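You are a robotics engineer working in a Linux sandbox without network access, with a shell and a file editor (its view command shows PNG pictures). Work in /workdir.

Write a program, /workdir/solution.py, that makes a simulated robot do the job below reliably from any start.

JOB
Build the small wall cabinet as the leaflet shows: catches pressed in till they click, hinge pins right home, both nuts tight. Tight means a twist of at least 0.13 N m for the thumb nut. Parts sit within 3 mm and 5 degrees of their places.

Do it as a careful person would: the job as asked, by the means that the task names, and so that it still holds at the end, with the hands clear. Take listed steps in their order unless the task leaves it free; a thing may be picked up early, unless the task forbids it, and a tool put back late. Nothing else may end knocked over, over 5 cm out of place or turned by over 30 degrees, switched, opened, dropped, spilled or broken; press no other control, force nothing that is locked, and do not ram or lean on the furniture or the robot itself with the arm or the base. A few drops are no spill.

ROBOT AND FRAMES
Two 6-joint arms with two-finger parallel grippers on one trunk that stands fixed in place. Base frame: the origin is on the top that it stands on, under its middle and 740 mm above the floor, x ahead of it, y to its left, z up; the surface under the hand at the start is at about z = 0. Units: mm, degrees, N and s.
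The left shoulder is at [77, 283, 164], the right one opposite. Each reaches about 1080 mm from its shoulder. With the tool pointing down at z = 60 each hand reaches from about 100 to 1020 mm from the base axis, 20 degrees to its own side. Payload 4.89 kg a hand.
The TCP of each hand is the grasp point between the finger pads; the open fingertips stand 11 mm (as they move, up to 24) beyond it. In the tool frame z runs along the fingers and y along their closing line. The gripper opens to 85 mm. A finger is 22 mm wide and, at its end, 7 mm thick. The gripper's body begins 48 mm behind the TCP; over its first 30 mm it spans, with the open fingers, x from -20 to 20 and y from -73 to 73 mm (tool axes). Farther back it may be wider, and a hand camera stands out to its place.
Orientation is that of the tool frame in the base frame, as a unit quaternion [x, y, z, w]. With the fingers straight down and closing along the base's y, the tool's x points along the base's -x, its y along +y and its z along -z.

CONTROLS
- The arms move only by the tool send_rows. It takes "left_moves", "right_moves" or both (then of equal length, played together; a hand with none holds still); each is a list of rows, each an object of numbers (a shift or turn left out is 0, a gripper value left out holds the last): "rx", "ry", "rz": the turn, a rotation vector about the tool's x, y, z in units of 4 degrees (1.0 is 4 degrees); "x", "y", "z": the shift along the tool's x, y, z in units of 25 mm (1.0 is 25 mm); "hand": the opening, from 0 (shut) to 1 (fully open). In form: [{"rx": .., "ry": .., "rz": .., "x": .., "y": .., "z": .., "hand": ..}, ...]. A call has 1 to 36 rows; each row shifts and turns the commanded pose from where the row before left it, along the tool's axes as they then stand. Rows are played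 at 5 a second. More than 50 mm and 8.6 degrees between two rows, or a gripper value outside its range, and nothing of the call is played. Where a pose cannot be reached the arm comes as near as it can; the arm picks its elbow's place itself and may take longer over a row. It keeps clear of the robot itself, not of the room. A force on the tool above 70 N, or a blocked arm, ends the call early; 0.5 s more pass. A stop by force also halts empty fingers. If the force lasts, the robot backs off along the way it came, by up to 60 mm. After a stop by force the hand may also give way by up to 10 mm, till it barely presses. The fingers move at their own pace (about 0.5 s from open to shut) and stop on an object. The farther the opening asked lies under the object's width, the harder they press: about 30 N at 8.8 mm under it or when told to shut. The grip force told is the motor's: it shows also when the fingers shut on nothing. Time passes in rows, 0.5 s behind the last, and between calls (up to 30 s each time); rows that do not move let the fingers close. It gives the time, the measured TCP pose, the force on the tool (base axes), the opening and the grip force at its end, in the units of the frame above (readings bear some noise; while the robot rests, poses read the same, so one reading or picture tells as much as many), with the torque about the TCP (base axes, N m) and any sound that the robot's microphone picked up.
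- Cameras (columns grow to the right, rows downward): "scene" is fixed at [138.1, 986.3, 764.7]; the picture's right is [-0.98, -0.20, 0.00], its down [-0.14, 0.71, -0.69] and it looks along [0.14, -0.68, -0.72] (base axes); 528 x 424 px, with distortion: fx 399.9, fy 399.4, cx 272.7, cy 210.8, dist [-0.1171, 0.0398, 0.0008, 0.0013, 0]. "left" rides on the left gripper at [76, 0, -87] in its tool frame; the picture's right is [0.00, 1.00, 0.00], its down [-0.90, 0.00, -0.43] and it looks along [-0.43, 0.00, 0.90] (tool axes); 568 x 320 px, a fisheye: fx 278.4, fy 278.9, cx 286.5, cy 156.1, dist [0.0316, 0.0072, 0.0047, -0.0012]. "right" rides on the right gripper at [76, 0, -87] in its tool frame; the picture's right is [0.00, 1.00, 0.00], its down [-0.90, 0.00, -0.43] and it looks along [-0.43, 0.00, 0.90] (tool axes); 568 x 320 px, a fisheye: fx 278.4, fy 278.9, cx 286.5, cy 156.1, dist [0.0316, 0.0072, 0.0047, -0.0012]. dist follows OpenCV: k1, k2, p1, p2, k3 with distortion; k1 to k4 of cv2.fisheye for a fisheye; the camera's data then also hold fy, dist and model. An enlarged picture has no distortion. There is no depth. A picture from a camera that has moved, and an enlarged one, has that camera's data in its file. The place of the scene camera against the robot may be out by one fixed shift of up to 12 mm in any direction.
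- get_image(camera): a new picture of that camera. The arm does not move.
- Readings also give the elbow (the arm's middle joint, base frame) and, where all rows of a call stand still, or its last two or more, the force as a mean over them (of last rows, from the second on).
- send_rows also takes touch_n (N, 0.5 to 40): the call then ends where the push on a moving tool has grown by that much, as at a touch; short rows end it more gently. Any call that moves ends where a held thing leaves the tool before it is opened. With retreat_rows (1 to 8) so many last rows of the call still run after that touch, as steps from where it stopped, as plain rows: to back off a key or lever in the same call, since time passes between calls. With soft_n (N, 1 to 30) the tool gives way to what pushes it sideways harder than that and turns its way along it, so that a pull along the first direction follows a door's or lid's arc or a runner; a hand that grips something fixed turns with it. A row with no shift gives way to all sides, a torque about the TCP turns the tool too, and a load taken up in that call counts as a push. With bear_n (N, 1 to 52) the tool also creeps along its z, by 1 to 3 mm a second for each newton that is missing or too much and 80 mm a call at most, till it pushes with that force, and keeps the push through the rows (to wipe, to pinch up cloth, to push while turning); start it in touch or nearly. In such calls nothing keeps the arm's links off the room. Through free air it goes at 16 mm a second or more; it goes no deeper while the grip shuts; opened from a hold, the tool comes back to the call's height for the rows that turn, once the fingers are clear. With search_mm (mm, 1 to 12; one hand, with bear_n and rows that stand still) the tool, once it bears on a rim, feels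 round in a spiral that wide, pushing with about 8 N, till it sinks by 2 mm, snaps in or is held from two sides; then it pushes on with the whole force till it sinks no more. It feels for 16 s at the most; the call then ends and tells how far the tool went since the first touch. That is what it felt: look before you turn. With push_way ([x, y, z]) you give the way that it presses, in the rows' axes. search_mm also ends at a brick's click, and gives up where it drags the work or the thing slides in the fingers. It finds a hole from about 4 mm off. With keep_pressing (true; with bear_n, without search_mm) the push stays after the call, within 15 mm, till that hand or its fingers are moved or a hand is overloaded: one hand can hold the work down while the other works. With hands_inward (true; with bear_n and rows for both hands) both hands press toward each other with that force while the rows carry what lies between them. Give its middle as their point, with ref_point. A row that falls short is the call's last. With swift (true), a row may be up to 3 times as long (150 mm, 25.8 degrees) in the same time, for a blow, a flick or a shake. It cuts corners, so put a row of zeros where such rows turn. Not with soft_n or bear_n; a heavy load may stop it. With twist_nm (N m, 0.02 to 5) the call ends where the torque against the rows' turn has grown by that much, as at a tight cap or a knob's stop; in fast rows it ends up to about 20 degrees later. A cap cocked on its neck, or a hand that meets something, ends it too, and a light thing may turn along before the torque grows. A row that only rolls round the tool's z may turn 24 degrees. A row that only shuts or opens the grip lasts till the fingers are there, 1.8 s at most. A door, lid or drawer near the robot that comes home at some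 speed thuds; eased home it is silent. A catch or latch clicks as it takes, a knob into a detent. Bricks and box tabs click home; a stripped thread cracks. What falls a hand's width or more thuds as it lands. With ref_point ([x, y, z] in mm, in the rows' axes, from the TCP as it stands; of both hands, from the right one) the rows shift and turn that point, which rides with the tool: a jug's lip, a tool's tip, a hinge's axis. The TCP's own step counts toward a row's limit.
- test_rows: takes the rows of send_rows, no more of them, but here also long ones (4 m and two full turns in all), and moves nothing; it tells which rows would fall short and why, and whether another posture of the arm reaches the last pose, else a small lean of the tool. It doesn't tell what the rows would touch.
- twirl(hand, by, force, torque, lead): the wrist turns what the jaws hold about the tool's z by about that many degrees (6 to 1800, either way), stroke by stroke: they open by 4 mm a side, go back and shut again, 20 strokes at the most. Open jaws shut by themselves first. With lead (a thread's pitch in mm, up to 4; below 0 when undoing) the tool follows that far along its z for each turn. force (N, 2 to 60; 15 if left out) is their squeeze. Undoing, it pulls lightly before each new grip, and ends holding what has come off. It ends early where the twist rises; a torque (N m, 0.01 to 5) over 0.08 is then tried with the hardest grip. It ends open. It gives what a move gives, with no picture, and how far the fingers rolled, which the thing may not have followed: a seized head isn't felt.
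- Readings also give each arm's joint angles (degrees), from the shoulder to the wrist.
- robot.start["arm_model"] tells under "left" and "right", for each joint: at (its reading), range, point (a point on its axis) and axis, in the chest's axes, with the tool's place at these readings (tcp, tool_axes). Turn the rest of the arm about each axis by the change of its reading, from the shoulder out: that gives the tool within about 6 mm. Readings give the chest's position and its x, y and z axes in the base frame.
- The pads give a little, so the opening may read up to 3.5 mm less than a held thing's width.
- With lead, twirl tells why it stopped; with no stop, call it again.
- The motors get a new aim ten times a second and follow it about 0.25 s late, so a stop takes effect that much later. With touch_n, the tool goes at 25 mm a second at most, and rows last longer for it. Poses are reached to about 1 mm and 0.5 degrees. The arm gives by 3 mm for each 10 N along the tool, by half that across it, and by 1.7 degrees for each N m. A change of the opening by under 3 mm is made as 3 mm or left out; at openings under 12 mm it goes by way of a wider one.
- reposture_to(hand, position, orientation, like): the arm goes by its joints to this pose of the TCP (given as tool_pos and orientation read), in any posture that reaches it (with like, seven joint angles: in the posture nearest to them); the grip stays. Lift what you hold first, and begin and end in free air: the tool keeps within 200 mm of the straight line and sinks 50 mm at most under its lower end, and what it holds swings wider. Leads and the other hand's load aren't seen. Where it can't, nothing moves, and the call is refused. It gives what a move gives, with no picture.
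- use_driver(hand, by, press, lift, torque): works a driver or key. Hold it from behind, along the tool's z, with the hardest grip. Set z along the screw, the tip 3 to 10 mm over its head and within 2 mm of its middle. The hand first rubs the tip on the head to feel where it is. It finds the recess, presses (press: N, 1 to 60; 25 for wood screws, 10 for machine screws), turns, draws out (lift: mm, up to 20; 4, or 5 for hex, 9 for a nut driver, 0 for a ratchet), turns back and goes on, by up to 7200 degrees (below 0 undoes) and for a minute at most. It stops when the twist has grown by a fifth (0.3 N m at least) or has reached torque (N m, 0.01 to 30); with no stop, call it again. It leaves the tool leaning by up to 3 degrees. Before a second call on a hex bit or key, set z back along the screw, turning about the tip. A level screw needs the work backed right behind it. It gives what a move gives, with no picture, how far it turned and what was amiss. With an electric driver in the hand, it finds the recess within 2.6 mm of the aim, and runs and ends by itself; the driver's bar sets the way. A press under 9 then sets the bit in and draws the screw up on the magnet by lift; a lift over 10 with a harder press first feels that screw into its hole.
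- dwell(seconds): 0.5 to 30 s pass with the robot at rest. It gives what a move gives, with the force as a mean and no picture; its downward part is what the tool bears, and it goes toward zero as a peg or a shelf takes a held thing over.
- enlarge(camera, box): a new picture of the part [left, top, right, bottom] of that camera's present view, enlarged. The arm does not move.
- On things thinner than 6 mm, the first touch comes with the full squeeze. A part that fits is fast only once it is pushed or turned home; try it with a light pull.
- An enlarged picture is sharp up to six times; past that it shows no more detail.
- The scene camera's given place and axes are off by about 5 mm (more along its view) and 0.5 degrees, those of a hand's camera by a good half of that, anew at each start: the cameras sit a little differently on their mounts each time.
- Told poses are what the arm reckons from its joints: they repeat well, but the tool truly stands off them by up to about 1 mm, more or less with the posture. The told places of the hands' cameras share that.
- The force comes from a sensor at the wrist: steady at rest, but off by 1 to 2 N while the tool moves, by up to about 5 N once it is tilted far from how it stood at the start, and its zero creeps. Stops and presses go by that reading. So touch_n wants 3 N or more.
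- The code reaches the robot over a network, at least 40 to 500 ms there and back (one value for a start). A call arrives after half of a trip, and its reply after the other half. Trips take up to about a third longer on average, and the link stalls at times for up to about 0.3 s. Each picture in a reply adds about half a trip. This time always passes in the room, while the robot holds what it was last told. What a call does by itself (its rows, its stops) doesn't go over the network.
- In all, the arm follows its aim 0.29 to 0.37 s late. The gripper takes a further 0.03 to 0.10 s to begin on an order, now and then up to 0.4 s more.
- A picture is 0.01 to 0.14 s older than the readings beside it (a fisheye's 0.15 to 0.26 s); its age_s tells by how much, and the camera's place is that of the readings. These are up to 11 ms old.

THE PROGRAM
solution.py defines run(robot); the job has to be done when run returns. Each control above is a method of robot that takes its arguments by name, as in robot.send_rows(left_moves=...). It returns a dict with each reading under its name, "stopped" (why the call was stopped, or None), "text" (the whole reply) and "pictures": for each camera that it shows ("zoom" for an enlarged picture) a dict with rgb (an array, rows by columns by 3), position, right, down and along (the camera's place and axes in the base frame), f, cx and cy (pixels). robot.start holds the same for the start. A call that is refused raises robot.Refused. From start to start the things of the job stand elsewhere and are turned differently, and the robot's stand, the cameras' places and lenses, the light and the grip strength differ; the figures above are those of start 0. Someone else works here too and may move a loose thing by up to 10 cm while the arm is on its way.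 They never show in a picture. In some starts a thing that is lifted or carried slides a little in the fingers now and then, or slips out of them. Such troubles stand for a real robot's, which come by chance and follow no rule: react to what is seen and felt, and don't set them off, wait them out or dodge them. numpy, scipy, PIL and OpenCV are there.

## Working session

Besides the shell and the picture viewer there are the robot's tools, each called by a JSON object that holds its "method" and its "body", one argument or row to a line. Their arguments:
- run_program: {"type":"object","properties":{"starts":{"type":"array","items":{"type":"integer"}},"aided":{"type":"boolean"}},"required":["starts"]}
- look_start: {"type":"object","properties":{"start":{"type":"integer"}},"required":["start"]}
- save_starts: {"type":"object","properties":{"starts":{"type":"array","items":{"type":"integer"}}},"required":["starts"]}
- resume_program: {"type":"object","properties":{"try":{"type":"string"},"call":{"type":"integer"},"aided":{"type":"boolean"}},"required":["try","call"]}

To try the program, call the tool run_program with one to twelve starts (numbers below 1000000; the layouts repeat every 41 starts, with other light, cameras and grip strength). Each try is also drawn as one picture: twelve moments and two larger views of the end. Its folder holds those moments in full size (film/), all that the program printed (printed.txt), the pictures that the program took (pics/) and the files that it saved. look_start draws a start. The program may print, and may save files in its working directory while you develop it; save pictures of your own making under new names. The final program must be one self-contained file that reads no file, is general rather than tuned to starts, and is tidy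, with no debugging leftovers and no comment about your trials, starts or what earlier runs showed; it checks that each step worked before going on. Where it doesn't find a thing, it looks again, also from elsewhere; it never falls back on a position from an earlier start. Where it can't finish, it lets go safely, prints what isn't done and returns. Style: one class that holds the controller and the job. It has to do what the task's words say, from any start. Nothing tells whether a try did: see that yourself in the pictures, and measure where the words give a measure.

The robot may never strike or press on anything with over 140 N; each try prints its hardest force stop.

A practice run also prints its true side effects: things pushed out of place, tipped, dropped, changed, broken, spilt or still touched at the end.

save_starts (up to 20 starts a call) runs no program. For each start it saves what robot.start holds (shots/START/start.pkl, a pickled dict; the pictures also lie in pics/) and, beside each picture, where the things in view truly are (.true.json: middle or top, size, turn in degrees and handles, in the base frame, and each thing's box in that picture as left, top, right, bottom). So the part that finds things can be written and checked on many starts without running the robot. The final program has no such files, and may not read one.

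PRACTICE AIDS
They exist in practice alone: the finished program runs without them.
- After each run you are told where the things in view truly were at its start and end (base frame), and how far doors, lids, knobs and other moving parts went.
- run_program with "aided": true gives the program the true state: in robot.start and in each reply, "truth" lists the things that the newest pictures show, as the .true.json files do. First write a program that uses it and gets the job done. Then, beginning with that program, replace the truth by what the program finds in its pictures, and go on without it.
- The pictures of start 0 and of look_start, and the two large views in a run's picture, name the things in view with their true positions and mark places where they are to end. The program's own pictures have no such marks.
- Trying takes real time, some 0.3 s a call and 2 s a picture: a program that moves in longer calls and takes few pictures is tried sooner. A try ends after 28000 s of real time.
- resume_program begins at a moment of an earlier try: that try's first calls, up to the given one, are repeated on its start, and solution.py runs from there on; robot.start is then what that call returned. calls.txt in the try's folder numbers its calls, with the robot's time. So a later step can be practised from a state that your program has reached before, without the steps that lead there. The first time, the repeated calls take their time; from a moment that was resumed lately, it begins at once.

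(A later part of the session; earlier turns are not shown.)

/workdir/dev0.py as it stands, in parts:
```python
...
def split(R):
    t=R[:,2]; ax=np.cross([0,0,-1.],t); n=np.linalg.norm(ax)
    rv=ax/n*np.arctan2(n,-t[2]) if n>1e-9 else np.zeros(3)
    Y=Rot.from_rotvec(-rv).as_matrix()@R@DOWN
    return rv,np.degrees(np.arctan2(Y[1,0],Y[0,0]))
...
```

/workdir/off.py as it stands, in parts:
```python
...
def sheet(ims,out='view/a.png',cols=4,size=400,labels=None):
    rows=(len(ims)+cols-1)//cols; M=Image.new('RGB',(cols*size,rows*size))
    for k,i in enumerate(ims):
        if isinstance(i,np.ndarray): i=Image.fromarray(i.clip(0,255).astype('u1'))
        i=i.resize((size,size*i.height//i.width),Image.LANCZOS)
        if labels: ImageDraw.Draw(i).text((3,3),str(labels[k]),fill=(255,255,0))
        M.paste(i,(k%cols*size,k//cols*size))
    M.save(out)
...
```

```bash
cd /workdir; cat src/60_job.py src/70_run.py; cat src/10_head.py
```

```text
    # ------------------------------------------------------------------ the job

    def prepare(self):
        """Looks over the table and gauges both cameras."""
        if self.cabinet is None:
            self.survey()
        for hand in HANDS:
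            if hand not in self.calibrated:
                self.calibrate(hand)

    def make_room(self):
        """Draws the cabinet nearer if the leaflet stands in the way of a hinge pin."""
        ends = np.c_[at(self.cabinet.pose, [(s * 232, HINGE_Y, HINGE_Z - 6) for s in (1, -1)]), (8, 8)]
        others = [thing for thing in self.things if thing.name != "leaflet"]
        lack = 10 - self.clearance(ends, others)
        self.note("room", round(lack, 1))
        if lack < 3:
            return
        walls = [self.cabinet.pose @ frame((s * 144, 25, RIM), 90 + flip) @ from_above(-20, 12.0)[0]
                 for s in (1, -1) for flip in (0, 180)]
        near = sorted(walls, key=lambda T: T[0, 3])[:2]
        free = self.clearance(balls_at(self.cabinet.pose, filling("cabinet")), [self.cabinet, *self.loose("leaflet")])
        pull = np.array([-min(1.15 * lack, free - 3, 35), 0, 0])
        self.note("pull", pull, free)
        for hand, T in sorted(product(HANDS, near), key=lambda way: -self.ease(*way, 30, self.cabinet, 60)):
            if self.go(hand, shift(z=60) @ T, [T, shift(*pull) @ T], opening=34):
                if self.lower(hand, T, beyond=0) < 3:
                    self.grip(hand, 0)
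                    self.slide(hand, pull, step=3, rest=2)
                    self.set_cabinet(shift(*pull) @ self.cabinet.pose)
                    self.grip(hand, 34)
                self.back_off(hand, 80)
                self.look_for_cabinet(hand)
                return

    def set_in(self, name, seat, entry):
        """Lowers a rail by `entry` into its notches, or a spacer or the bar on to the studs."""
        hand, seat = self.bring(name, seat, UP * (entry + 22))
        goal, seated = self.aim(hand, seat), min(entry / 2, 12)
        self.settle(hand, shift(z=entry + 9) @ goal)
        short = self.lower(hand, goal, 5)
        self.note("  short", round(short, 2))
        for _ in range(3):
            if short > seated:
                self.feel_in(hand)
                short = self.lower(hand, goal, 6)
                self.note("  short", round(short, 2), at(inv(goal), self.pose(hand)[:3, 3]).round(2))
        if short > seated:
            self.slide(hand, UP * (entry + 25 - short), step=15)
            raise RuntimeError("the " + name + " did not go in")
        if short > 2:
            self.lower(hand, goal, 14)
            self.note("  pressed", round(self.pose(hand)[2, 3] - goal[2, 3], 2))
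        self.release(hand, seat, back=entry + 50)

    def slide_down(self, hand, goal):
        """Lowers a board down its grooves, swaying it where it is held up; gives how far short it ended.

        An end that catches on the rim turns the board in the fingers, so that is felt for at rest, and not forced.
        """
        self.settle(hand, shift(z=RIM - FLOOR + 14) @ goal)
        free = self.force(hand)[2]
        self.slide(hand, UP * -16.5, step=3, touch_n=10, rest=4)
        self.note("  rim", round(self.force(hand)[2] - free, 1), at(inv(goal), self.pose(hand)[:3, 3]).round(2))
        if self.force(hand)[2] > free + 1.2:
            self.sway(hand, 2.0)
        for radius in (1.0, 1.5, 1.0, 2.0, None):
            short = self.lower(hand, goal, 5)
            self.note("  short", round(short, 2), at(inv(goal), self.pose(hand)[:3, 3]).round(2))
            if not (15 < short < 60 and radius):
                return short
            self.sway(hand, radius)
            self.slide(hand, UP * 2)

    def set_board(self, name, seat):
        """Puts a shelf or the divider in. One that sticks goes back to the rack, to be gripped anew."""
        hand, seat = self.bring(name, seat, UP * (RIM - FLOOR + 26))
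        goal = self.aim(hand, seat)
        short = self.slide_down(hand, goal)
        if short > 15:
            self.slide(hand, UP * (RIM + 35 - short), step=10)
            self.hindered.append((hand, goal))
            self.set_aside(hand)
            raise RuntimeError("the " + name + " did not go in")
        if short > 2:
            self.lower(hand, goal, 14)
            self.note("  pressed", round(self.pose(hand)[2, 3] - goal[2, 3], 2))
        if name == "shelf":
            self.true_up(hand, goal)
        self.release(hand, seat, back=RIM + 45)

    def slot_offsets(self):
        """How far each shelf stands off along itself, as a free hand sees it along the line of the slots."""
        views = [self.cabinet.pose @ S @ shift(-x, 0, 215) @ DOWN for x in (10, 50, -30) for S in HALF_TURN]
        for hand, view in sorted(product(HANDS, views), key=lambda way: -self.ease(*way, 85, None, 0)):
            if self.held[hand] is None and self.go(hand, view, opening=85):
                if not self.glance(hand):
                    self.look_for_cabinet(hand)
                    raise RuntimeError("the cabinet has moved")
                shelves = self.fitted("shelf")
                slots = at(self.cabinet.pose, [(x, y, RIM) for x in (-65, 65) for y in (-10, 10)])
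                picture = self.shoot(hand, slots, True)
                fits = [self.fit([(picture, yellowness, slot_outline)], shelf.pose, (1, 0, 0, 0, 0, 0), (1.5, 1.0, 0.8))
                        for shelf in shelves]
                self.note("slots", hand, [(round((inv(self.cabinet.pose) @ T)[1, 3], 2), round(share, 2)) for T, share in fits])
                return [(shelf, (T - shelf.pose)[:3, 3]) for shelf, (T, share) in zip(shelves, fits) if share > 0.45]
        return []

    def line_up_shelves(self):
        """Shifts the shelves in their grooves till their slots lie in line for the divider."""
        for _ in range(3):
            astray = [(shelf, offset) for shelf, offset in self.slot_offsets() if norm(offset) > 0.42]
            for shelf, offset in astray:
                grasps = [shelf.pose @ S @ from_above(18.0, 6.0)[0] for S in HALF_TURN]
                for hand, T in sorted(product(HANDS, grasps), key=lambda way: -self.ease(*way, 20, shelf, 50)):
                    if self.held[hand] is None and self.go(hand, shift(z=50) @ T, [T], opening=20):
                        self.settle(hand, shift(z=28) @ T)
                        if self.lower(hand, T, beyond=0) < 3:
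                            self.grip(hand, 0)
                            self.true_up(hand, shift(*-offset) @ self.pose(hand))
                            self.grip(hand, 20)
                        self.back_off(hand, 80)
                        break
            if not astray:
                return

    def set_divider(self):
        self.line_up_shelves()
        self.set_board("divider", frame((0, 0, FLOOR + 29)))

    def set_catch(self, block):
        hand, seat = self.bring("standing catch", frame((*block, BLOCK_TOP + 2.5)), UP * 38)
        goal = self.aim(hand, seat)
        self.settle(hand, shift(z=16) @ goal)
        short = self.lower(hand, goal, 6)
        heard = self.state["text"]
        if "snap" not in heard and short > 4:
            heard += self.feel_in(hand, 12)["text"]
        if "snap" not in heard:
            heard += self.send(hand, [{}] * 8, bear_n=25)["text"]
        self.note("  short", round(short, 2), at(inv(goal), self.pose(hand)[:3, 3]).round(2))
        if "snap" not in heard:
            self.slide(hand, UP * 35, step=15)
            raise RuntimeError("the catch did not click")
        self.release(hand, seat, back=50)

    def mesh_knuckles(self, hand, seat, sway):
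        """Levels the held door and lowers it, swaying on its stud, till its knuckles drop between the cabinet's."""
        for _ in range(4):
            pose = self.measure_door(hand)
            self.move(hand, shift(z=24) @ self.aim(hand, seat), step=5, turn=1, rest=4)
            if norm(turn_between(pose, self.cabinet.pose)) < 1:
                break
        goal = self.aim(hand, seat)
        self.settle(hand, shift(z=20) @ goal)
        start = shift(z=-20) @ self.pose(hand)
        hanging = self.torque(hand)
        sways = [shift(z=15.5 - 0.9 * i) @ start @ spin(UP * sway * (-1) ** i) for i in range(7)]
        self.move(hand, *sways, shift(z=9.5) @ start, shift(z=7) @ start, step=3, turn=0.61, rest=4)
        relief = (self.torque(hand) - hanging) @ self.cabinet.pose[:3, 0]
        self.note("  relief", round(relief, 2), self.force(hand), hanging)
        if abs(relief) < 0.15:
            short = self.lower(hand, goal, 5, 3, 2.5)
            self.note("  short", round(short, 2), self.force(hand), self.torque(hand))
            askew = turn_between(self.measure_door(hand), self.cabinet.pose)
            self.note("  askew", askew.round(2))
            if short < 3.5 and norm(askew) < 1.5:
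                return True
        self.slide(hand, UP * (goal[2, 3] + 24 - self.pose(hand)[2, 3]), step=4, rest=4)
        return False

    def look_past_door(self, hand, seat):
        """Measures the cabinet from beside it, where the held door does not hide it."""
        for aside in (130, 90, 60):
            if self.go(hand, shift(*self.cabinet.pose[:3, :3] @ (0, -aside, 100)) @ self.aim(hand, seat), **SLOWLY):
                picture = self.shoot(hand, at(self.cabinet.pose, [(x, y, RIM) for x in (-170, 170) for y in (0, 130)]))
                if self.find_cabinet(picture) or self.find_cabinet(picture, 120):
                    return
        self.note("cabinet unseen")
        self.park(hand, **SLOWLY)
        self.look_for_cabinet(OTHER[hand])

    def lies_flat(self, hand, door):
        with suppress(RuntimeError):
            view = (self.look_for_cabinet(hand), lightness, face_outline)
            pose, _ = self.fit([view], door.pose, (3, 3, 5, 2, 2, 1), (3, 1.5, 0.7, 0.4))
            self.note("  lies", round(_, 2), (pose - door.pose)[:3, 3].round(1), turn_between(door.pose, pose).round(1))
            return pose[2, 3] < RIM + 4 and norm(turn_between(door.pose, pose)) < 2
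        return False

    def set_door(self):
        seat = frame((0, 0, RIM))
        hand = self.fetch("door", [self.cabinet.pose @ seat])
        self.measure_door(hand)
        self.look_past_door(hand, seat)
        if not self.go(hand, shift(z=30) @ self.aim(hand, seat), [self.aim(hand, seat)], **SLOWLY):
            raise RuntimeError("no way to the cabinet with the door")
        if not any(self.mesh_knuckles(hand, seat, sway) for sway in (1.5, 0.0, 2.4)):
            raise RuntimeError("the door's knuckles did not go between the cabinet's")
        door, body = self.held[hand], self.cabinet.pose
        self.release(hand, seat, 20, 100)
        if not self.lies_flat(hand, door):
            self.set_cabinet(body)
            self.lose(door, door.pose)
            raise RuntimeError("the door does not lie flat on the cabinet")

    def push_pin(self, hand, seat, side):
        """Pushes the held pin in from outside, and draws it out again if it does not go home.

        A pin that misses, binds or is home takes the loose cabinet along. Gives how far short it ended.
        """
        out = side * self.cabinet.pose[:3, 0]
        self.settle(hand, shift(*out * 55) @ self.aim(hand, seat), out * 3)
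        for push in (12, 14, 20, 16, 8):
            out, start = side * self.cabinet.pose[:3, 0], self.pose(hand)
            before = (start - self.aim(hand, seat))[:3, 3] @ out
            self.slide(hand, -out * min(push, before + 4), step=3, touch_n=12, rest=3)
            self.sight_hinge(hand, side)
            left = (self.pose(hand) - self.aim(hand, seat))[:3, 3] @ out
            self.note("  pin", round(left, 2), at(inv(self.aim(hand, seat)), self.pose(hand)[:3, 3]).round(2), self.force(hand))
            if left < 4 and before + 2.5 < push:
                return 0.0
            if left > 4 and before - left < min(push, before) - 5:
                break
        self.slide(hand, out * (58 - left), step=5, rest=2)
        self.sight_hinge(hand, side)
        return max(left, 4.0)

    def set_pin(self, side):
        seat = frame((side * 134.5, HINGE_Y, HINGE_Z), 90 + 90 * side)
        hand, seat = self.bring("pin", seat, np.array([side * 56.0, 0, 22]), lambda hand: self.sight_hinge(hand, side))
        for higher in (0, 2.3, -2.3, 4.6):
            short = self.push_pin(hand, shift(z=higher) @ seat, side)
            if short < 46:
                break
        if short:
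            self.back_off(hand, 40)
            self.set_aside(hand)
            raise RuntimeError("the pin did not go home")
        self.release(hand, seat, back=50)

    def start_thread(self, hand, goal, press):
        """Sets the held nut on its stud and turns it back and on; True if a light pull then finds it held."""
        self.settle(hand, shift(z=15) @ goal)
        free, roll = self.force(hand)[2], -SIDE[hand] * self.state[hand + "_joint angles"][-1]
        back = np.clip(80, 45 + roll, 170 + roll)
        self.lower(hand, goal, 3.5, step=2.5)
        self.note("  short", at(inv(goal), self.pose(hand)[:3, 3]).round(2))
        self.send(hand, [{"rz": -back / 40}] * 10 + [{"rz": 3.0}] * 18 + [{}] * 2, bear_n=press)
        self.slide(hand, UP * (3.5 + press / 4), step=2, rest=4)
        pull = free - self.force(hand)[2]
        self.note("  pull", round(pull, 2), at(inv(goal), self.pose(hand)[:3, 3]).round(2))
        if pull > 1.2:
            self.slide(hand, UP * -3.0, step=2, rest=2)
        else:
            self.slide(hand, UP * 12, step=4)
            self.move(hand, self.pose(hand) @ spin(UP * (back - 216) / 2), shift(z=28) @ goal, rest=3)
        return pull > 1.2

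    def set_nut(self, stud):
        hand, seat = self.bring("nut", frame((*stud, RIM + 48.5)), UP * 28)
        nut = self.held[hand]
        for press in (4, 5, 6):
            goal = self.aim(hand, seat)
            if self.start_thread(hand, goal, press):
                break
            self.glance(hand)
            self.measure_held(hand)
        else:
            self.set_aside(hand)
            raise RuntimeError("the nut did not take the thread")
        self.held[hand], tight = None, False
        for _ in range(6):
            if not tight:
                reply = self.call("twirl", hand=hand, by=1200, force=15, torque=0.17, lead=1.0)
                tight = "rose to the torque" in reply["text"] and self.pose(hand)[2, 3] < goal[2, 3] + 3
        self.held[hand] = nut
        self.note("  end", tight, at(inv(goal), self.pose(hand)[:3, 3]).round(2))
        self.release(hand, seat, back=50)
        return tight

    def steps(self):
        yield "looking over the table", self.prepare, ()
        yield "making room", self.make_room, ()
        for i, block in enumerate(BLOCKS, 1):
            yield f"catch {i}", self.set_catch, (block,)
        for i, x in enumerate(GROOVES, 1):
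            yield f"shelf {i}", self.set_board, ("shelf", frame((x, 0, FLOOR + 36), 90))
        yield "divider", self.set_divider, ()
        for i, x in enumerate(NOTCHES, 1):
            yield f"rail {i}", self.set_in, ("rail", frame((x, 0, NOTCH_FLOOR + 4), 90), RIM - NOTCH_FLOOR)
        yield "door", self.set_door, ()
        for i, side in enumerate(sorted((1, -1), key=lambda side: -side * self.cabinet.pose[0, 0]), 1):
            yield f"hinge pin {i}", self.set_pin, (side,)
        for i, stud in enumerate(STUDS, 1):
            yield f"spacer {i}", self.set_in, ("spacer", frame((*stud, RIM + 22)), STUD_TOP - DOOR_THICK)
        yield "pull bar", self.set_in, ("bar", frame((0, STUDS[0][1], RIM + 36)), STUD_TOP - 32)
        for i, stud in enumerate(STUDS, 1):
            yield f"nut {i}", self.set_nut, (stud,)

    def attempt(self, label, step, arguments):
        """Does a step, trying again after a setback and now and then gripping anew. False if it is not done."""
        give_up = self.state["clock"] + PATIENCE
        for count in range(1, 17):
            try:
                for hand in HANDS:
                    if count % 3 == 0 and self.held[hand] is not None:
                        self.set_aside(hand)
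                return step(*arguments) in (None, True)
            except (RuntimeError, self.robot.Refused) as setback:
                print(label + ":", setback)
                self.note("SETBACK", label, setback)
            if self.state["clock"] > give_up:
                break
        return False

    def let_go(self, hand):
        """Sets down what the hand holds, if need be right where it is, and takes the hand out of the way."""
        if self.held[hand] is not None:
            with suppress(RuntimeError):
                self.set_aside(hand)
        if self.held[hand] is not None:
            self.lower(hand, np.eye(4), 4, step=10)
            self.release(hand)
        self.park(hand)

    def run(self):
        steps = self.steps()
        for label, step, arguments in steps:
            if not self.attempt(label, step, arguments):
                print("Not done:", ", ".join([label] + [later for later, _, _ in steps]))
                break
        else:
            print("The cabinet is built.")
        for hand in HANDS:
            self.attempt("clearing the " + hand + " hand", self.let_go, (hand,))
"""Builds the small wall cabinet with two arms and their hand cameras.

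Lengths are in mm, angles in degrees. Poses are 4 x 4 matrices in the base frame.
"""
from contextlib import contextmanager, suppress
from functools import lru_cache
from itertools import islice, product
from types import SimpleNamespace

import cv2
import numpy as np
from scipy.ndimage import gaussian_filter1d
from scipy.spatial.distance import cdist
from scipy.spatial.transform import Rotation

HANDS = ("left", "right")
SIDE = {"left": 1, "right": -1}
OTHER = {"left": "right", "right": "left"}
UP = np.array([0.0, 0.0, 1.0])

# The cabinet in its own frame: x along its length, hinges towards -y, z from the table.
RIM, FLOOR = 85.0, 6.0
GROOVES = (-46.0, 46.0)
NOTCHES = (-108.0, -13.0, 79.0)
NOTCH_FLOOR = 70.0
BLOCKS = ((113.0, 88.0), (-75.0, 88.0))
BLOCK_TOP = 70.5
HINGE_Y, HINGE_Z = -117.0, 85.5
# The door in its own frame: the cabinet's axes, z from its underside.
DOOR_THICK, STUD_TOP = 12.0, 48.0
STUDS = ((-48.0, 90.0), (48.0, 90.0))


# ---------------------------------------------------------------------- poses

def shift(x=0.0, y=0.0, z=0.0):
    T = np.eye(4)
    T[:3, 3] = x, y, z
    return T


def spin(vector):
    """The turn by a rotation vector in degrees."""
    T = np.eye(4)
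    T[:3, :3] = Rotation.from_rotvec(vector, degrees=True).as_matrix()
    return T


def frame(point, yaw=0.0):
    return shift(*point) @ spin(UP * yaw)


def inv(T):
    out = np.eye(4)
    out[:3, :3] = T[:3, :3].T
    out[:3, 3] = -T[:3, :3].T @ T[:3, 3]
    return out


def at(T, points):
    return np.asarray(points, float) @ T[:3, :3].T + T[:3, 3]


def yaw_of(T):
    return np.degrees(np.arctan2(T[1, 0], T[0, 0]))


def turn_between(A, B):
    """The rotation vector from A to B, in A's axes."""
    return Rotation.from_matrix(A[:3, :3].T @ B[:3, :3]).as_rotvec(degrees=True)


def wrap(angle):
    return (angle + 180.0) % 360.0 - 180.0


def norm(v):
    return np.linalg.norm(v, axis=-1)


def unit(v):
    return v / np.maximum(norm(v), 1e-9)[..., None]


def score_of(entry):
    return entry[0]


def share_of(fit):
    return fit[1]


def beads(a, b, radius, count):
    """Balls (x, y, z, radius) in a row."""
    return np.c_[np.linspace(a, b, count), np.full(count, float(radius))]


def balls_at(T, balls):
    return np.c_[at(T, balls[:, :3]), balls[:, 3]]


def fingertip(width):
    """How far the fingertips stand beyond the TCP at an opening."""
    return np.sqrt(57.06 ** 2 - (width / 2 - 5.0) ** 2) - 32.85


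DOWN = spin((0, 180, 0))
LIE = spin((0, 90, 0))
# A hand's camera in its tool frame.
MOUNT = shift(76, 0, -87) @ spin((0, -25.5, 0)) @ spin((0, 0, 90))
# The robot's mast between the arms, and the ledge on its foot that hides what lies under it.
MAST = np.vstack([beads((-3, 0, -20), (-3, 0, 63), 50, 4), beads((8, 0, 30), (-204, 0, 800), 24, 36)])
LEDGE = np.vstack([beads((0, y, 100), (63, y, 100), 10, 7) for y in (-16, 0, 16)])
# How much wider than a part the fingers open to take it.
SLACK = 11.0
# How many seconds a step is tried for.
PATIENCE = 900.0
PARKING = (75.0, 120.0, 160.0)
IN_REACH = "every row is in reach"
SLOWLY = {"step": 20, "turn": 3, "rest": 5}
# Where the hands look from: first round, and for what is still missing then.
VIEWS = ((("left", (450, 600, 400), 0), ("left", (430, 230, 400), 0), ("left", (330, 520, 380), -80),
          ("left", (260, 170, 380), -100), ("right", (400, -170, 400), 0), ("right", (400, -560, 380), 0),
          ("right", (300, -380, 380), 60), ("right", (240, -20, 380), 100)),
         (("right", (170, 30, 260), 100), ("right", (200, 290, 260), 80), ("right", (290, -560, 260), 100),
          ("left", (200, -290, 260), -80), ("left", (290, 560, 260), -100), ("left", (420, 800, 400), 0)))
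```

```bash
cd /workdir; for s in 34 38 39; do echo == $s; ls runs/038_start$s; grep -n -E "enlarge|get_image" runs/038_start$s/calls.txt | wc -l; ls runs/038_start$s/pics | grep png | tr '\n' ' '; echo; done; sed -n 1,12p runs/038_start34/calls.txt | cut -c1-200; cat show.py; cat off.py
```

```text
== 34
calls.txt
film
film.png
pics
printed.txt
solution.py
68
000_left.png 000_right.png 000_scene.png 006_zoom.png 010_zoom.png 013_zoom.png 017_zoom.png 024_zoom.png 027_zoom.png 031_zoom.png 034_zoom.png 042_zoom.png 045_zoom.png 049_zoom.png 057_zoom.png 061_zoom.png 064_zoom.png 073_zoom.png 100_zoom.png 112_zoom.png 113_zoom.png 123_zoom.png 145_zoom.png 156_zoom.png 157_zoom.png 171_zoom.png 186_zoom.png 197_zoom.png 208_zoom.png 234_zoom.png 235_zoom.png 238_zoom.png 249_zoom.png 265_zoom.png 276_zoom.png 288_zoom.png 298_zoom.png 309_zoom.png 321_zoom.png 330_zoom.png 339_zoom.png 342_zoom.png 350_zoom.png 354_zoom.png 362_zoom.png 365_zoom.png 374_zoom.png 377_zoom.png 385_zoom.png 388_zoom.png 397_zoom.png 400_zoom.png 409_zoom.png 413_zoom.png 421_zoom.png 424_zoom.png 432_zoom.png 436_zoom.png 444_zoom.png 447_zoom.png 455_zoom.png 459_zoom.png 467_zoom.png 470_zoom.png 478_zoom.png 481_zoom.png 490_zoom.png 493_zoom.png 501_zoom.png 504_zoom.png 514_zoom.png 
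== 38
calls.txt
film
film.png
pics
printed.txt
solution.py
68
000_left.png 000_right.png 000_scene.png 006_zoom.png 010_zoom.png 013_zoom.png 017_zoom.png 024_zoom.png 027_zoom.png 031_zoom.png 034_zoom.png 041_zoom.png 045_zoom.png 048_zoom.png 056_zoom.png 059_zoom.png 063_zoom.png 069_zoom.png 084_zoom.png 085_zoom.png 095_zoom.png 107_zoom.png 108_zoom.png 129_zoom.png 140_zoom.png 153_zoom.png 164_zoom.png 182_zoom.png 183_zoom.png 209_zoom.png 210_zoom.png 213_zoom.png 224_zoom.png 242_zoom.png 253_zoom.png 264_zoom.png 275_zoom.png 289_zoom.png 300_zoom.png 309_zoom.png 320_zoom.png 323_zoom.png 331_zoom.png 335_zoom.png 344_zoom.png 347_zoom.png 356_zoom.png 359_zoom.png 367_zoom.png 371_zoom.png 379_zoom.png 382_zoom.png 391_zoom.png 394_zoom.png 402_zoom.png 405_zoom.png 414_zoom.png 417_zoom.png 429_zoom.png 433_zoom.png 441_zoom.png 444_zoom.png 452_zoom.png 456_zoom.png 468_zoom.png 471_zoom.png 482_zoom.png 485_zoom.png 493_zoom.png 496_zoom.png 505_zoom.png 
== 39
calls.txt
film
film.png
pics
printed.txt
solution.py
69
000_left.png 000_right.png 000_scene.png 006_zoom.png 010_zoom.png 013_zoom.png 017_zoom.png 024_zoom.png 027_zoom.png 031_zoom.png 034_zoom.png 041_zoom.png 045_zoom.png 048_zoom.png 056_zoom.png 060_zoom.png 063_zoom.png 069_zoom.png 086_zoom.png 087_zoom.png 103_zoom.png 124_zoom.png 136_zoom.png 137_zoom.png 147_zoom.png 161_zoom.png 173_zoom.png 184_zoom.png 202_zoom.png 203_zoom.png 233_zoom.png 234_zoom.png 237_zoom.png 250_zoom.png 268_zoom.png 278_zoom.png 291_zoom.png 306_zoom.png 316_zoom.png 326_zoom.png 338_zoom.png 346_zoom.png 349_zoom.png 358_zoom.png 361_zoom.png 369_zoom.png 373_zoom.png 381_zoom.png 384_zoom.png 393_zoom.png 396_zoom.png 404_zoom.png 407_zoom.png 416_zoom.png 419_zoom.png 427_zoom.png 430_zoom.png 439_zoom.png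 442_zoom.png 450_zoom.png 453_zoom.png 464_zoom.png 467_zoom.png 475_zoom.png 478_zoom.png 487_zoom.png 490_zoom.png 498_zoom.png 501_zoom.png 510_zoom.png 513_zoom.png 521_zoom.png 
1 0.2 s test_rows
2 5.8 s send_rows
3 6.0 s test_rows
4 8.9 s send_rows
5 9.1 s enlarge
6 9.4 s test_rows
7 12.6 s send_rows
8 12.8 s enlarge
9 13.3 s test_rows
10 16.9 s send_rows
11 17.2 s enlarge
12 17.6 s test_rows
from off import *
# show.py cols size run:calls ...
ims=[];labs=[]
for a in sys.argv[3:]:
    run,_,c=a.partition(':'); raw=run.endswith('!'); run=glob.glob('runs/'+run.rstrip('!'))[0]
    for p in pick(run,[int(x) for x in c.split(',') if x]): ims.append(p['rgb'] if raw else overlay(p)); labs.append('%s #%d %s'%(run[5:],p['call'],p['tag']))
sheet(ims,cols=int(sys.argv[1]),size=int(sys.argv[2]),labels=labs)
import glob, pickle, os, sys, json
import numpy as np, cv2
from PIL import Image, ImageDraw
from core import *
np.set_printoptions(precision=2, suppress=True, linewidth=170)
class R: start=pickle.load(open('/workdir/shots/9/start.pkl','rb'))
def builder(): return CabinetBuilder(R)
def shots(run):
    fs=sorted(glob.glob(run+'/p[0-9]*.pkl'),key=lambda f:int(os.path.basename(f)[1:-4])); ims=sorted(glob.glob(run+'/pics/*zoom.png'),key=lambda f:int(os.path.basename(f).split('_')[0]))
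    out=[]
    for f,i in zip(fs,ims[len(ims)-len(fs):]):
        p=pickle.load(open(f,'rb')); p['rgb']=np.array(Image.open(i).convert('RGB'),np.float32); p['file']=i; out.append(p)
        if 'free' in p: p['free']=np.unpackbits(p['free']).reshape(568,568)
        else:
            s=builder(); s.state=dict(s.state); h=p['hand']; o=OTHER[h]; s.state[h+'_gripper_width']=p['width']; T=s.parked(o)
            s.state[o+'_tool_pos']=T[:3,3]; s.state[o+'_orientation']=Rotation.from_matrix(T[:3,:3]).as_quat(); p['free']=s.free_view(p,False)
    return out
def draw(s,p,items,scale=1,crop=None):
    im=Image.fromarray(p['rgb'].astype('u1')).resize((568*scale,568*scale),Image.BICUBIC); d=ImageDraw.Draw(im); allp=[]
    for T,outline,*col in items:
        Tc=inv(s.camera(p))@T; e=outline(inv(Tc)[:3,3]); P=at(Tc,e[:,:3]); ok=s.in_sight(p,P)
        for (u,v),o in zip((s.project(p,P)+.5)*scale-.5,ok):
            d.ellipse([u-.6,v-.6,u+.6,v+.6],fill=(col[0] if col else (255,0,0)) if o else (0,120,255)); allp.append((u,v))
    if crop:
        a=np.array(allp); c=(a.min(0)+a.max(0))/2; im=im.crop((c[0]-crop,c[1]-crop,c[0]+crop,c[1]+crop))
    return im
def sheet(ims,out='view/a.png',cols=4,size=400,labels=None):
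    rows=(len(ims)+cols-1)//cols; M=Image.new('RGB',(cols*size,rows*size))
    for k,i in enumerate(ims):
        if isinstance(i,np.ndarray): i=Image.fromarray(i.clip(0,255).astype('u1'))
        i=i.resize((size,size*i.height//i.width),Image.LANCZOS)
        if labels: ImageDraw.Draw(i).text((3,3),str(labels[k]),fill=(255,255,0))
        M.paste(i,(k%cols*size,k//cols*size))
    M.save(out)
def truth_cab(p):
    c=[t for t in p['truth'] if t['name']=='small cabinet'][0]
    return frame((*c['centre'][:2],0),c['yaw'])@shift(0,6.75,0)
def overlay(p,names=None,scale=2):
    s=builder(); s.mount[p['hand']]=p['mount']; items=[]
    for n,pose,seat,in_hand,held in p['things']:
        if KINDS[n].outline and (names is None or n in names): items.append((p['tool']@in_hand if held else pose,KINDS[n].outline,(0,255,0) if held else (255,0,0)))
    return draw(s,p,items,scale)
def pick(run,calls): 
    P={p['call']:p for p in shots(run)}; return [P[c] for c in calls] if calls else list(P.values())
```

```bash
cd /workdir; cat > ps.py <<'E'
from off import *
# ps.py cols size run:nums  (plain runs)
ims=[];labs=[]
for a in sys.argv[3:]:
    run,_,c=a.partition(':')
    for x in c.split(','):
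        f=glob.glob('runs/%s/pics/%03d_*.png'%(run,int(x)))[0]
        ims.append(Image.open(f).convert('RGB')); labs.append(run+' '+x)
sheet(ims,cols=int(sys.argv[1]),size=int(sys.argv[2]),labels=labs)
E
python3 ps.py 4 400 038_start34:6,13,339,342 038_start38:6,13,320,323 038_start39:6,13,346,349; cat runs/038_start34/pics/339_zoom.json; cat src/30_vision.py src/35_fit.py
```

```text
{"position": [144.9, 696.0, 235.2], "right": [-0.4615, 0.8871, -0.0062], "down": [0.7978, 0.4182, 0.4344], "along": [0.388, 0.1955, -0.9007], "f": 239.9, "cx": 369.4, "cy": 418.9, "age_s": 0.205}
    # ------------------------------------------------------------------ pictures

    @staticmethod
    def camera_axes(picture):
        return Rotation.from_matrix(np.array([picture["right"], picture["down"], picture["along"]]).T).as_matrix()

    def shoot(self, hand, points, near=False):
        """An enlarged picture from a hand at rest that just holds these points."""
        seen = at(inv(self.pose(hand) @ self.mount[hand]), points)
        seen = seen[:, :2] / np.maximum(seen[:, 2:], 0.4 * norm(seen)[:, None])
        low, high = seen.min(0), seen.max(0)
        middle, half = (low + high) / 2, max((high - low).max() / 2, 0.17)
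        ends = np.array([middle - (half, 0), middle + (half, 0)])
        lens = self.lens[hand]
        angle = np.arctan(norm(ends))
        angle = angle * (1 + np.polyval(np.r_[lens["dist"][::-1], 0], angle ** 2))
        pixels = (lens["cx"], lens["cy"]) + lens["f"] * angle[:, None] * unit(ends)
        rows, columns = lens["rgb"].shape[:2]
        row = int(np.clip(pixels[:, 1].mean(), 4, rows - 4))
        box = [int(np.clip(pixels[0, 0], 0, columns - 60)), row - 4, int(np.clip(pixels[1, 0], 60, columns)), row + 4]
        picture = self.call("enlarge", camera=hand, box=box)["pictures"]["zoom"]
        tool = self.pose(hand)
        tool[:3, :3] = self.axes_fix @ self.camera_axes(picture) @ MOUNT[:3, :3].T
        picture = {"rgb": picture["rgb"].astype(np.float32), "f": picture["f"], "hand": hand, "tool": tool,
                   "centre": np.array([picture["cx"], picture["cy"]]), "width": self.width(hand)}
        picture["free"] = self.free_view(picture, near)
        return picture

    @staticmethod
    def ring(centre, radius, count=16):
        angles = np.linspace(0, 2 * np.pi, count, endpoint=False)
        return np.asarray(centre, float) + radius * np.c_[np.cos(angles), np.sin(angles), np.zeros(count)]

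    def camera(self, picture):
        return picture["tool"] @ self.mount[picture["hand"]]

    @staticmethod
    def project(picture, points):
        """Pixels of points given in the camera's frame."""
        return picture["centre"] + picture["f"] * points[..., :2] / np.maximum(points[..., 2:], 1.0)

    def free_view(self, picture, near):
        """The mask of a picture's pixels that neither the robot nor its load hides; near things only the hands hide."""
        hand = picture["hand"]
        balls = [LEDGE]
        for h, T in ((hand, picture["tool"]), (OTHER[hand], self.pose(OTHER[hand]))):
            arm = self.joints(h, T)
            balls += [self.hand_balls(h, T) + (0, 0, 0, 2.0 if h in self.calibrated else 6.0)]
            balls += [links + (0, 0, 0, 14.0) for links in (arm or ())[1:2 if h == hand else 4] if not near]
        balls = np.vstack(balls)
        centres = at(inv(self.camera(picture)), balls[:, :3])
        mask = np.ones(picture["rgb"].shape[:2], np.uint8)
        for centre, radius in zip(centres, balls[:, 3]):
            if centre[2] > radius + 4:
                across = unit(np.cross(centre, (1.0, 0.0, 0.0)))
                rim = at(np.c_[across, np.cross(unit(centre), across), centre, centre], self.ring((0, 0, 0), radius))
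                cv2.fillConvexPoly(mask, self.project(picture, rim).clip(-4000, 4000).astype(np.int32), 0)
        mask[:4], mask[-4:], mask[:, :4], mask[:, -4:] = 0, 0, 0, 0
        return mask

    def in_sight(self, picture, points):
        """Which of the points (camera frame) the picture shows."""
        pixels = self.project(picture, points).clip(0, np.array(picture["free"].shape[::-1]) - 1).astype(int)
        return (points[..., 2] > 10) & (picture["free"][pixels[..., 1], pixels[..., 0]] > 0)

    def flatten(self, picture, image, centre, cells, scale):
        """An image of the picture as a map of the level plane round a centre, and where that map holds."""
        steps = np.arange(-cells, cells + 1) * scale
        points = np.asarray(centre, float) + np.dstack([*np.meshgrid(steps, steps), np.zeros((len(steps),) * 2)])
        points = at(inv(self.camera(picture)), points)
        blur = 0.4 * scale * picture["f"] / max(self.camera(picture)[2, 3] - centre[2], 50.0)
        pixels = self.project(picture, points).astype(np.float32)
        flat = cv2.remap(cv2.GaussianBlur(image, (0, 0), blur), pixels[..., 0], pixels[..., 1], cv2.INTER_LINEAR,
                         None, cv2.BORDER_REPLICATE)
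        return flat, self.in_sight(picture, points)

    @staticmethod
    def traced(edges, mapping):
        """Edges on a plane that `mapping` takes points to: places, directions and normals to the brighter side."""
        places = mapping(edges[:, :3])
        along = unit(mapping(edges[:, :3] + 0.1 * edges[:, 3:6]) - places)
        normals = along[:, ::-1] * (-1, 1)
        normals[((mapping(edges[:, :3] + 0.1 * edges[:, 6:]) - places) * normals).sum(1) < 0] *= -1
        return places, along, normals

    def scan(self, picture, shade, outline, pose, radius, turns, scale, count=1):
        """The best places (score, pose) of an outline, shifted up to a radius from a pose and turned about z."""
        eye = self.camera(picture)[:3, 3]
        level = at(pose, outline(at(inv(pose), eye))[:, :3])[:, 2].mean()
        centre = np.r_[pose[:2, 3], level]
        poses = [shift(*centre) @ spin(UP * turn) @ shift(*-centre) @ pose for turn in turns]

        def on_map(points):
            return (eye + (points - eye) * (level - eye[2]) / (points[:, 2:] - eye[2]) - centre)[:, :2] / scale

        traces = [self.traced(placed_at(T, outline)(eye), on_map) for T in poses]
        margin = int(max(np.abs(trace[0]).max() for trace in traces)) + 2
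        cells = margin + int(radius / scale)
        flat, seen = self.flatten(picture, shade(picture["rgb"]), centre, cells, scale)
        flat = cv2.GaussianBlur(flat, (0, 0), 0.7)
        slope = np.array(np.gradient(flat)[::-1])
        maps = np.float32(np.r_[slope / (np.hypot(*slope) + 0.03 * np.abs(flat) + 1.0), [np.ones_like(flat)]] * seen)
        scores = []
        for places, _, normals in traces:
            sums = []
            for layer, values in zip(maps, (*normals.T, 1.0)):
                template = np.zeros((2 * margin + 1,) * 2, np.float32)
                np.add.at(template, tuple(np.round(places[:, ::-1] + margin).astype(int).T), values)
                sums.append(cv2.matchTemplate(layer, template, cv2.TM_CCORR))
            scores.append((sums[0] + sums[1]) / (0.2 * len(places) + 0.8 * np.maximum(sums[2], 0.4 * len(places))))
        best, which = np.max(scores, 0), np.argmax(scores, 0)
        rows, columns = np.nonzero(best >= cv2.dilate(best, np.ones((2 * int(6 / scale) + 3,) * 2)))
        order = np.argsort(-best[rows, columns])[:count]
        return [(float(best[r, c]), shift(*(np.array([c, r]) - cells + margin) * scale) @ poses[which[r, c]])
                for r, c in zip(rows[order], columns[order])]

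    def support(self, picture, name, pose, blur=1.2):
        """How well a picture's edges follow the outline of a thing at a pose, up to 1."""
        sort = KINDS[name]
        if (sort.shade, blur) not in picture:
            image = cv2.GaussianBlur(sort.shade(picture["rgb"]), (0, 0), blur)
            slope = np.dstack(np.gradient(image)[::-1])
            picture[sort.shade, blur] = slope / (norm(slope) + (0.025 * np.abs(image) + 0.9) / blur)[..., None]
        T = inv(self.camera(picture)) @ pose
        edges = moved(T, sort.outline(inv(T)[:3, 3]))
        seen = edges[self.in_sight(picture, edges[:, :3])]
        pixels, _, normals = self.traced(seen, lambda points: self.project(picture, points))
        columns, rows = pixels.round().astype(int).T
        return (picture[sort.shade, blur][rows, columns] * normals).sum() / (
            0.2 * len(edges) + 0.8 * max(len(seen), 0.4 * len(edges)))

    def colours(self, picture, points):
        """The picture's colours at points of the base frame."""
        pixels = self.project(picture, at(inv(self.camera(picture)), points)).astype(np.float32)[None]
        return cv2.remap(picture["rgb"], pixels, None, cv2.INTER_LINEAR, None, cv2.BORDER_REPLICATE)[0]

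    def match(self, picture, shade, edges, reach):
        """For edges in the camera's frame: the nearest like edges in the picture, their normals and contrasts."""
        pixels, along, normals = self.traced(edges, lambda points: self.project(picture, points))
        steps = np.arange(-np.ceil(reach) - 3, np.ceil(reach) + 3.1, 0.5)
        profile = 0
        for offset in (-1.5, 0, 1.5):
            grid = ((pixels + offset * along)[:, None] + normals[:, None] * steps[:, None]).astype(np.float32)
            profile += cv2.remap(shade, grid[..., 0], grid[..., 1], cv2.INTER_LINEAR, None, cv2.BORDER_REPLICATE) / 3
        slope = 2 * gaussian_filter1d(profile, 1.6, axis=1, order=1)
        slope = np.where(edges[:, 6:].any(1)[:, None], slope, np.abs(slope))
        peaks = np.zeros(slope.shape, bool)
        peaks[:, 5:-5] = (slope[:, 5:-5] >= slope[:, 4:-6]) & (slope[:, 5:-5] > slope[:, 6:-4])
        merit = np.where(peaks, np.sqrt(np.maximum(slope, 0)) * np.exp(-0.5 * (steps / reach) ** 2), 0)
        best, rows = merit.argmax(1).clip(1, len(steps) - 2), np.arange(len(edges))
        a, b, c = (slope[rows, best + k] for k in (-1, 0, 1))
        offsets = steps[best] + (0.25 * (a - c) / np.minimum(a - 2 * b + c, -1e-6)).clip(-0.5, 0.5)
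        return pixels + normals * offsets[:, None], normals, np.where(merit[rows, best] > 0, b, 0)

    def fit(self, views, pose, spread, reaches=(4.0, 2.0, 1.0, 0.5), hidden=True):
        """Moves a pose till its outlines lie on the edges of the pictures.

        A view is (picture, shade, outline). `spread` tells how far the pose may be off along and round its
        own axes, `reaches` how far (mm) each round looks. Gives the pose and the share of edges found.
        """
        spread, values, share = np.asarray(spread, float), np.zeros(6), 0.0
        shades = [np.ascontiguousarray(shade(picture["rgb"]), np.float32) for picture, shade, _ in views]

        def placed(v):
            return pose @ shift(*v[:3] * spread[:3]) @ spin(v[3:] * spread[3:])

        for reach in reaches:
            pairs = []
            for (picture, _, outline), shade in zip(views, shades):
                to_camera = inv(self.camera(picture))
                T = to_camera @ placed(values)
                edges = outline(inv(T)[:3, 3])
                if hidden:
                    edges = edges[self.in_sight(picture, at(T, edges[:, :3]))]
                if len(edges) >= 4:
                    pixels = max(reach * picture["f"] / np.median(at(T, edges[:, :3])[:, 2]), 1.5)
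                    found = self.match(picture, shade, moved(T, edges), pixels)
                    pairs.append((picture, to_camera, edges[:, :3], *found, np.full(len(edges), pixels)))
            if not pairs:
                return pose, 0.0
            contrast, width = (np.concatenate([pair[i] for pair in pairs]) for i in (5, 6))
            trust = np.minimum(contrast / (0.5 * np.percentile(contrast, 70) + 1e-6), 1) * (contrast > 1.0)

            def misses(v):
                return np.concatenate([((self.project(picture, at(to_camera @ placed(v), points)) - aims) * normals)
                                       .sum(1) for picture, to_camera, points, aims, normals, _, _ in pairs])

            for softness in (1.0, 0.5, 0.3, 0.3):
                miss = misses(values)
                slopes = np.array([(misses(values + 1e-3 * e) - miss) / 1e-3 for e in np.eye(6)])
                weight = trust / (1 + (miss / (softness * width)) ** 2) ** 2 / np.maximum(width / 3, 1) ** 2
                values -= np.linalg.solve(slopes * weight @ slopes.T + np.eye(6), slopes @ (weight * miss) + values)
            share = np.mean((np.abs(misses(values)) < np.maximum(0.6 * width, 1.0)) & (contrast > 1.5))
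        return placed(values), share
```

View /workdir/view/a.png

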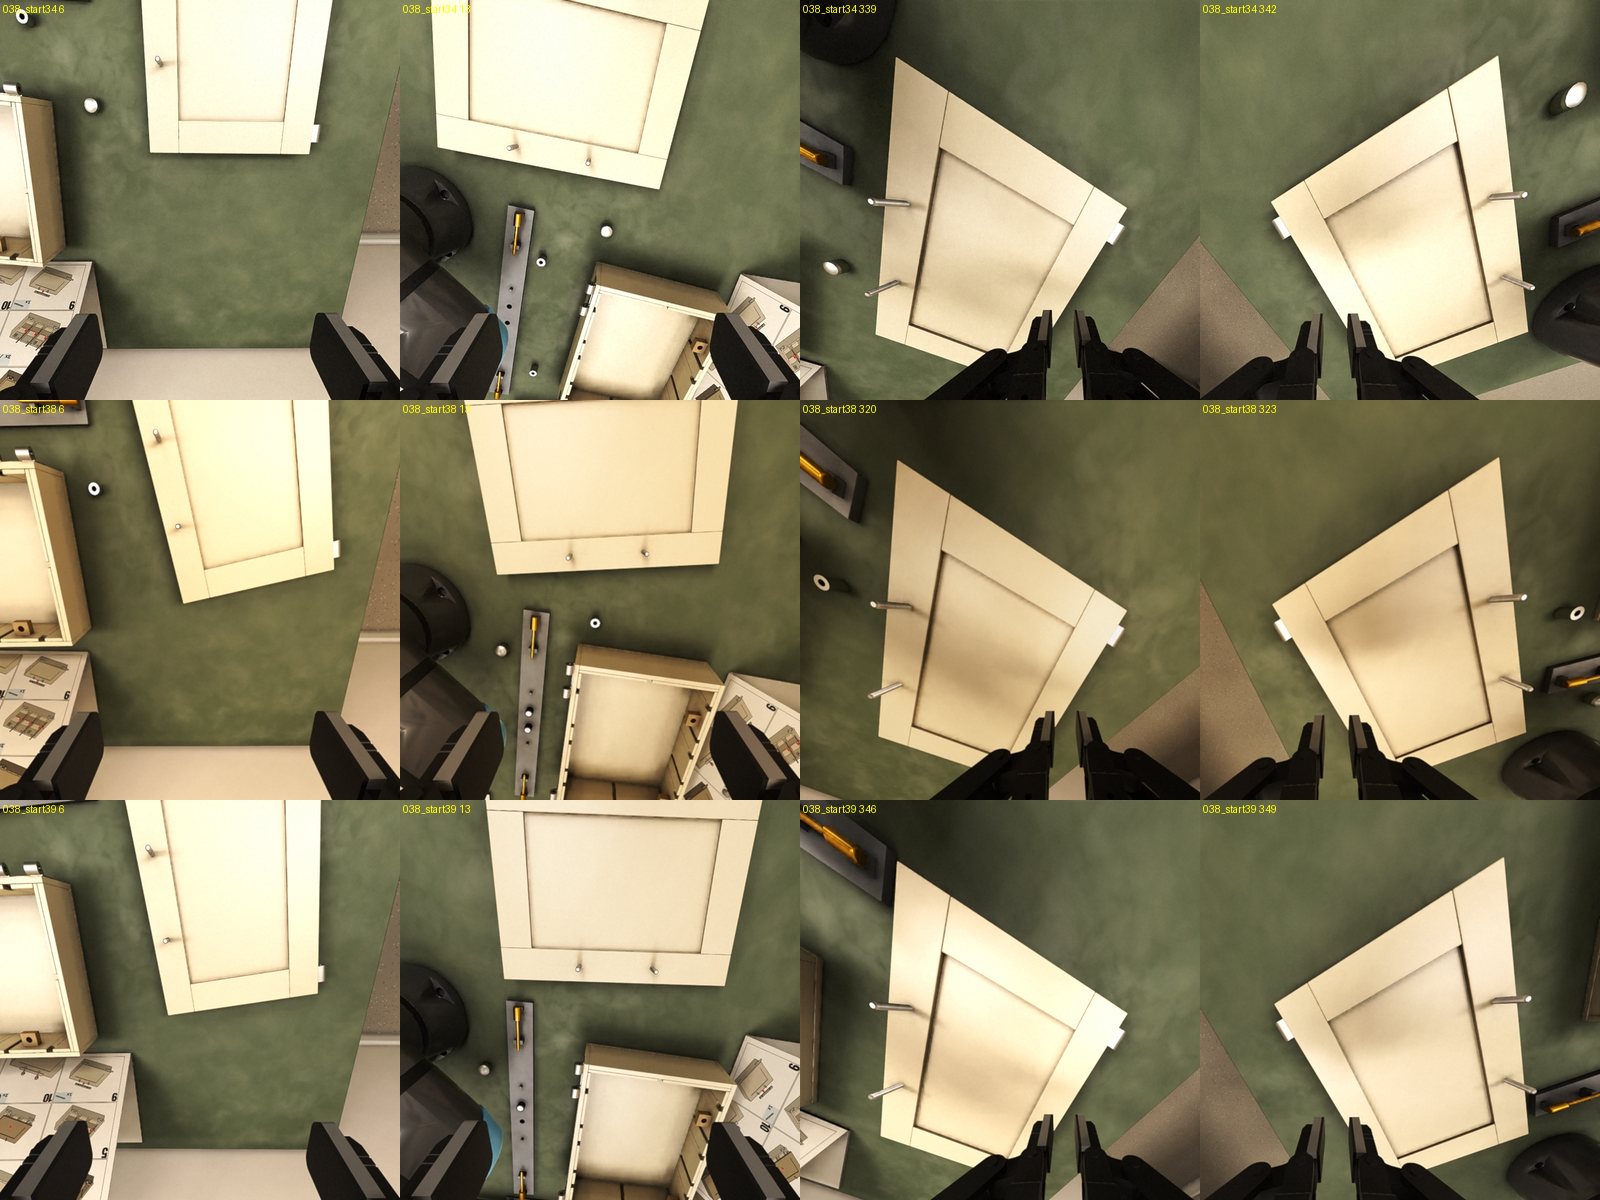

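{"method": "save_starts", "body": {
  "starts": [30,31,32,33,34,35,36,37,38,39,40]
}}

```text
shots/30: start.pkl, pics/000_scene.true.json, pics/000_right.true.json, pics/000_left.true.json
shots/31: start.pkl, pics/000_scene.true.json, pics/000_right.true.json, pics/000_left.true.json
shots/32: start.pkl, pics/000_scene.true.json, pics/000_right.true.json, pics/000_left.true.json
shots/33: start.pkl, pics/000_scene.true.json, pics/000_right.true.json, pics/000_left.true.json
shots/34: start.pkl, pics/000_scene.true.json, pics/000_right.true.json, pics/000_left.true.json
shots/35: start.pkl, pics/000_scene.true.json, pics/000_right.true.json, pics/000_left.true.json
shots/36: start.pkl, pics/000_scene.true.json, pics/000_right.true.json, pics/000_left.true.json
shots/37: start.pkl, pics/000_scene.true.json, pics/000_right.true.json, pics/000_left.true.json
shots/38: start.pkl, pics/000_scene.true.json, pics/000_right.true.json, pics/000_left.true.json
shots/39: start.pkl, pics/000_scene.true.json, pics/000_right.true.json, pics/000_left.true.json
shots/40: start.pkl, pics/000_scene.true.json, pics/000_right.true.json, pics/000_left.true.json
```

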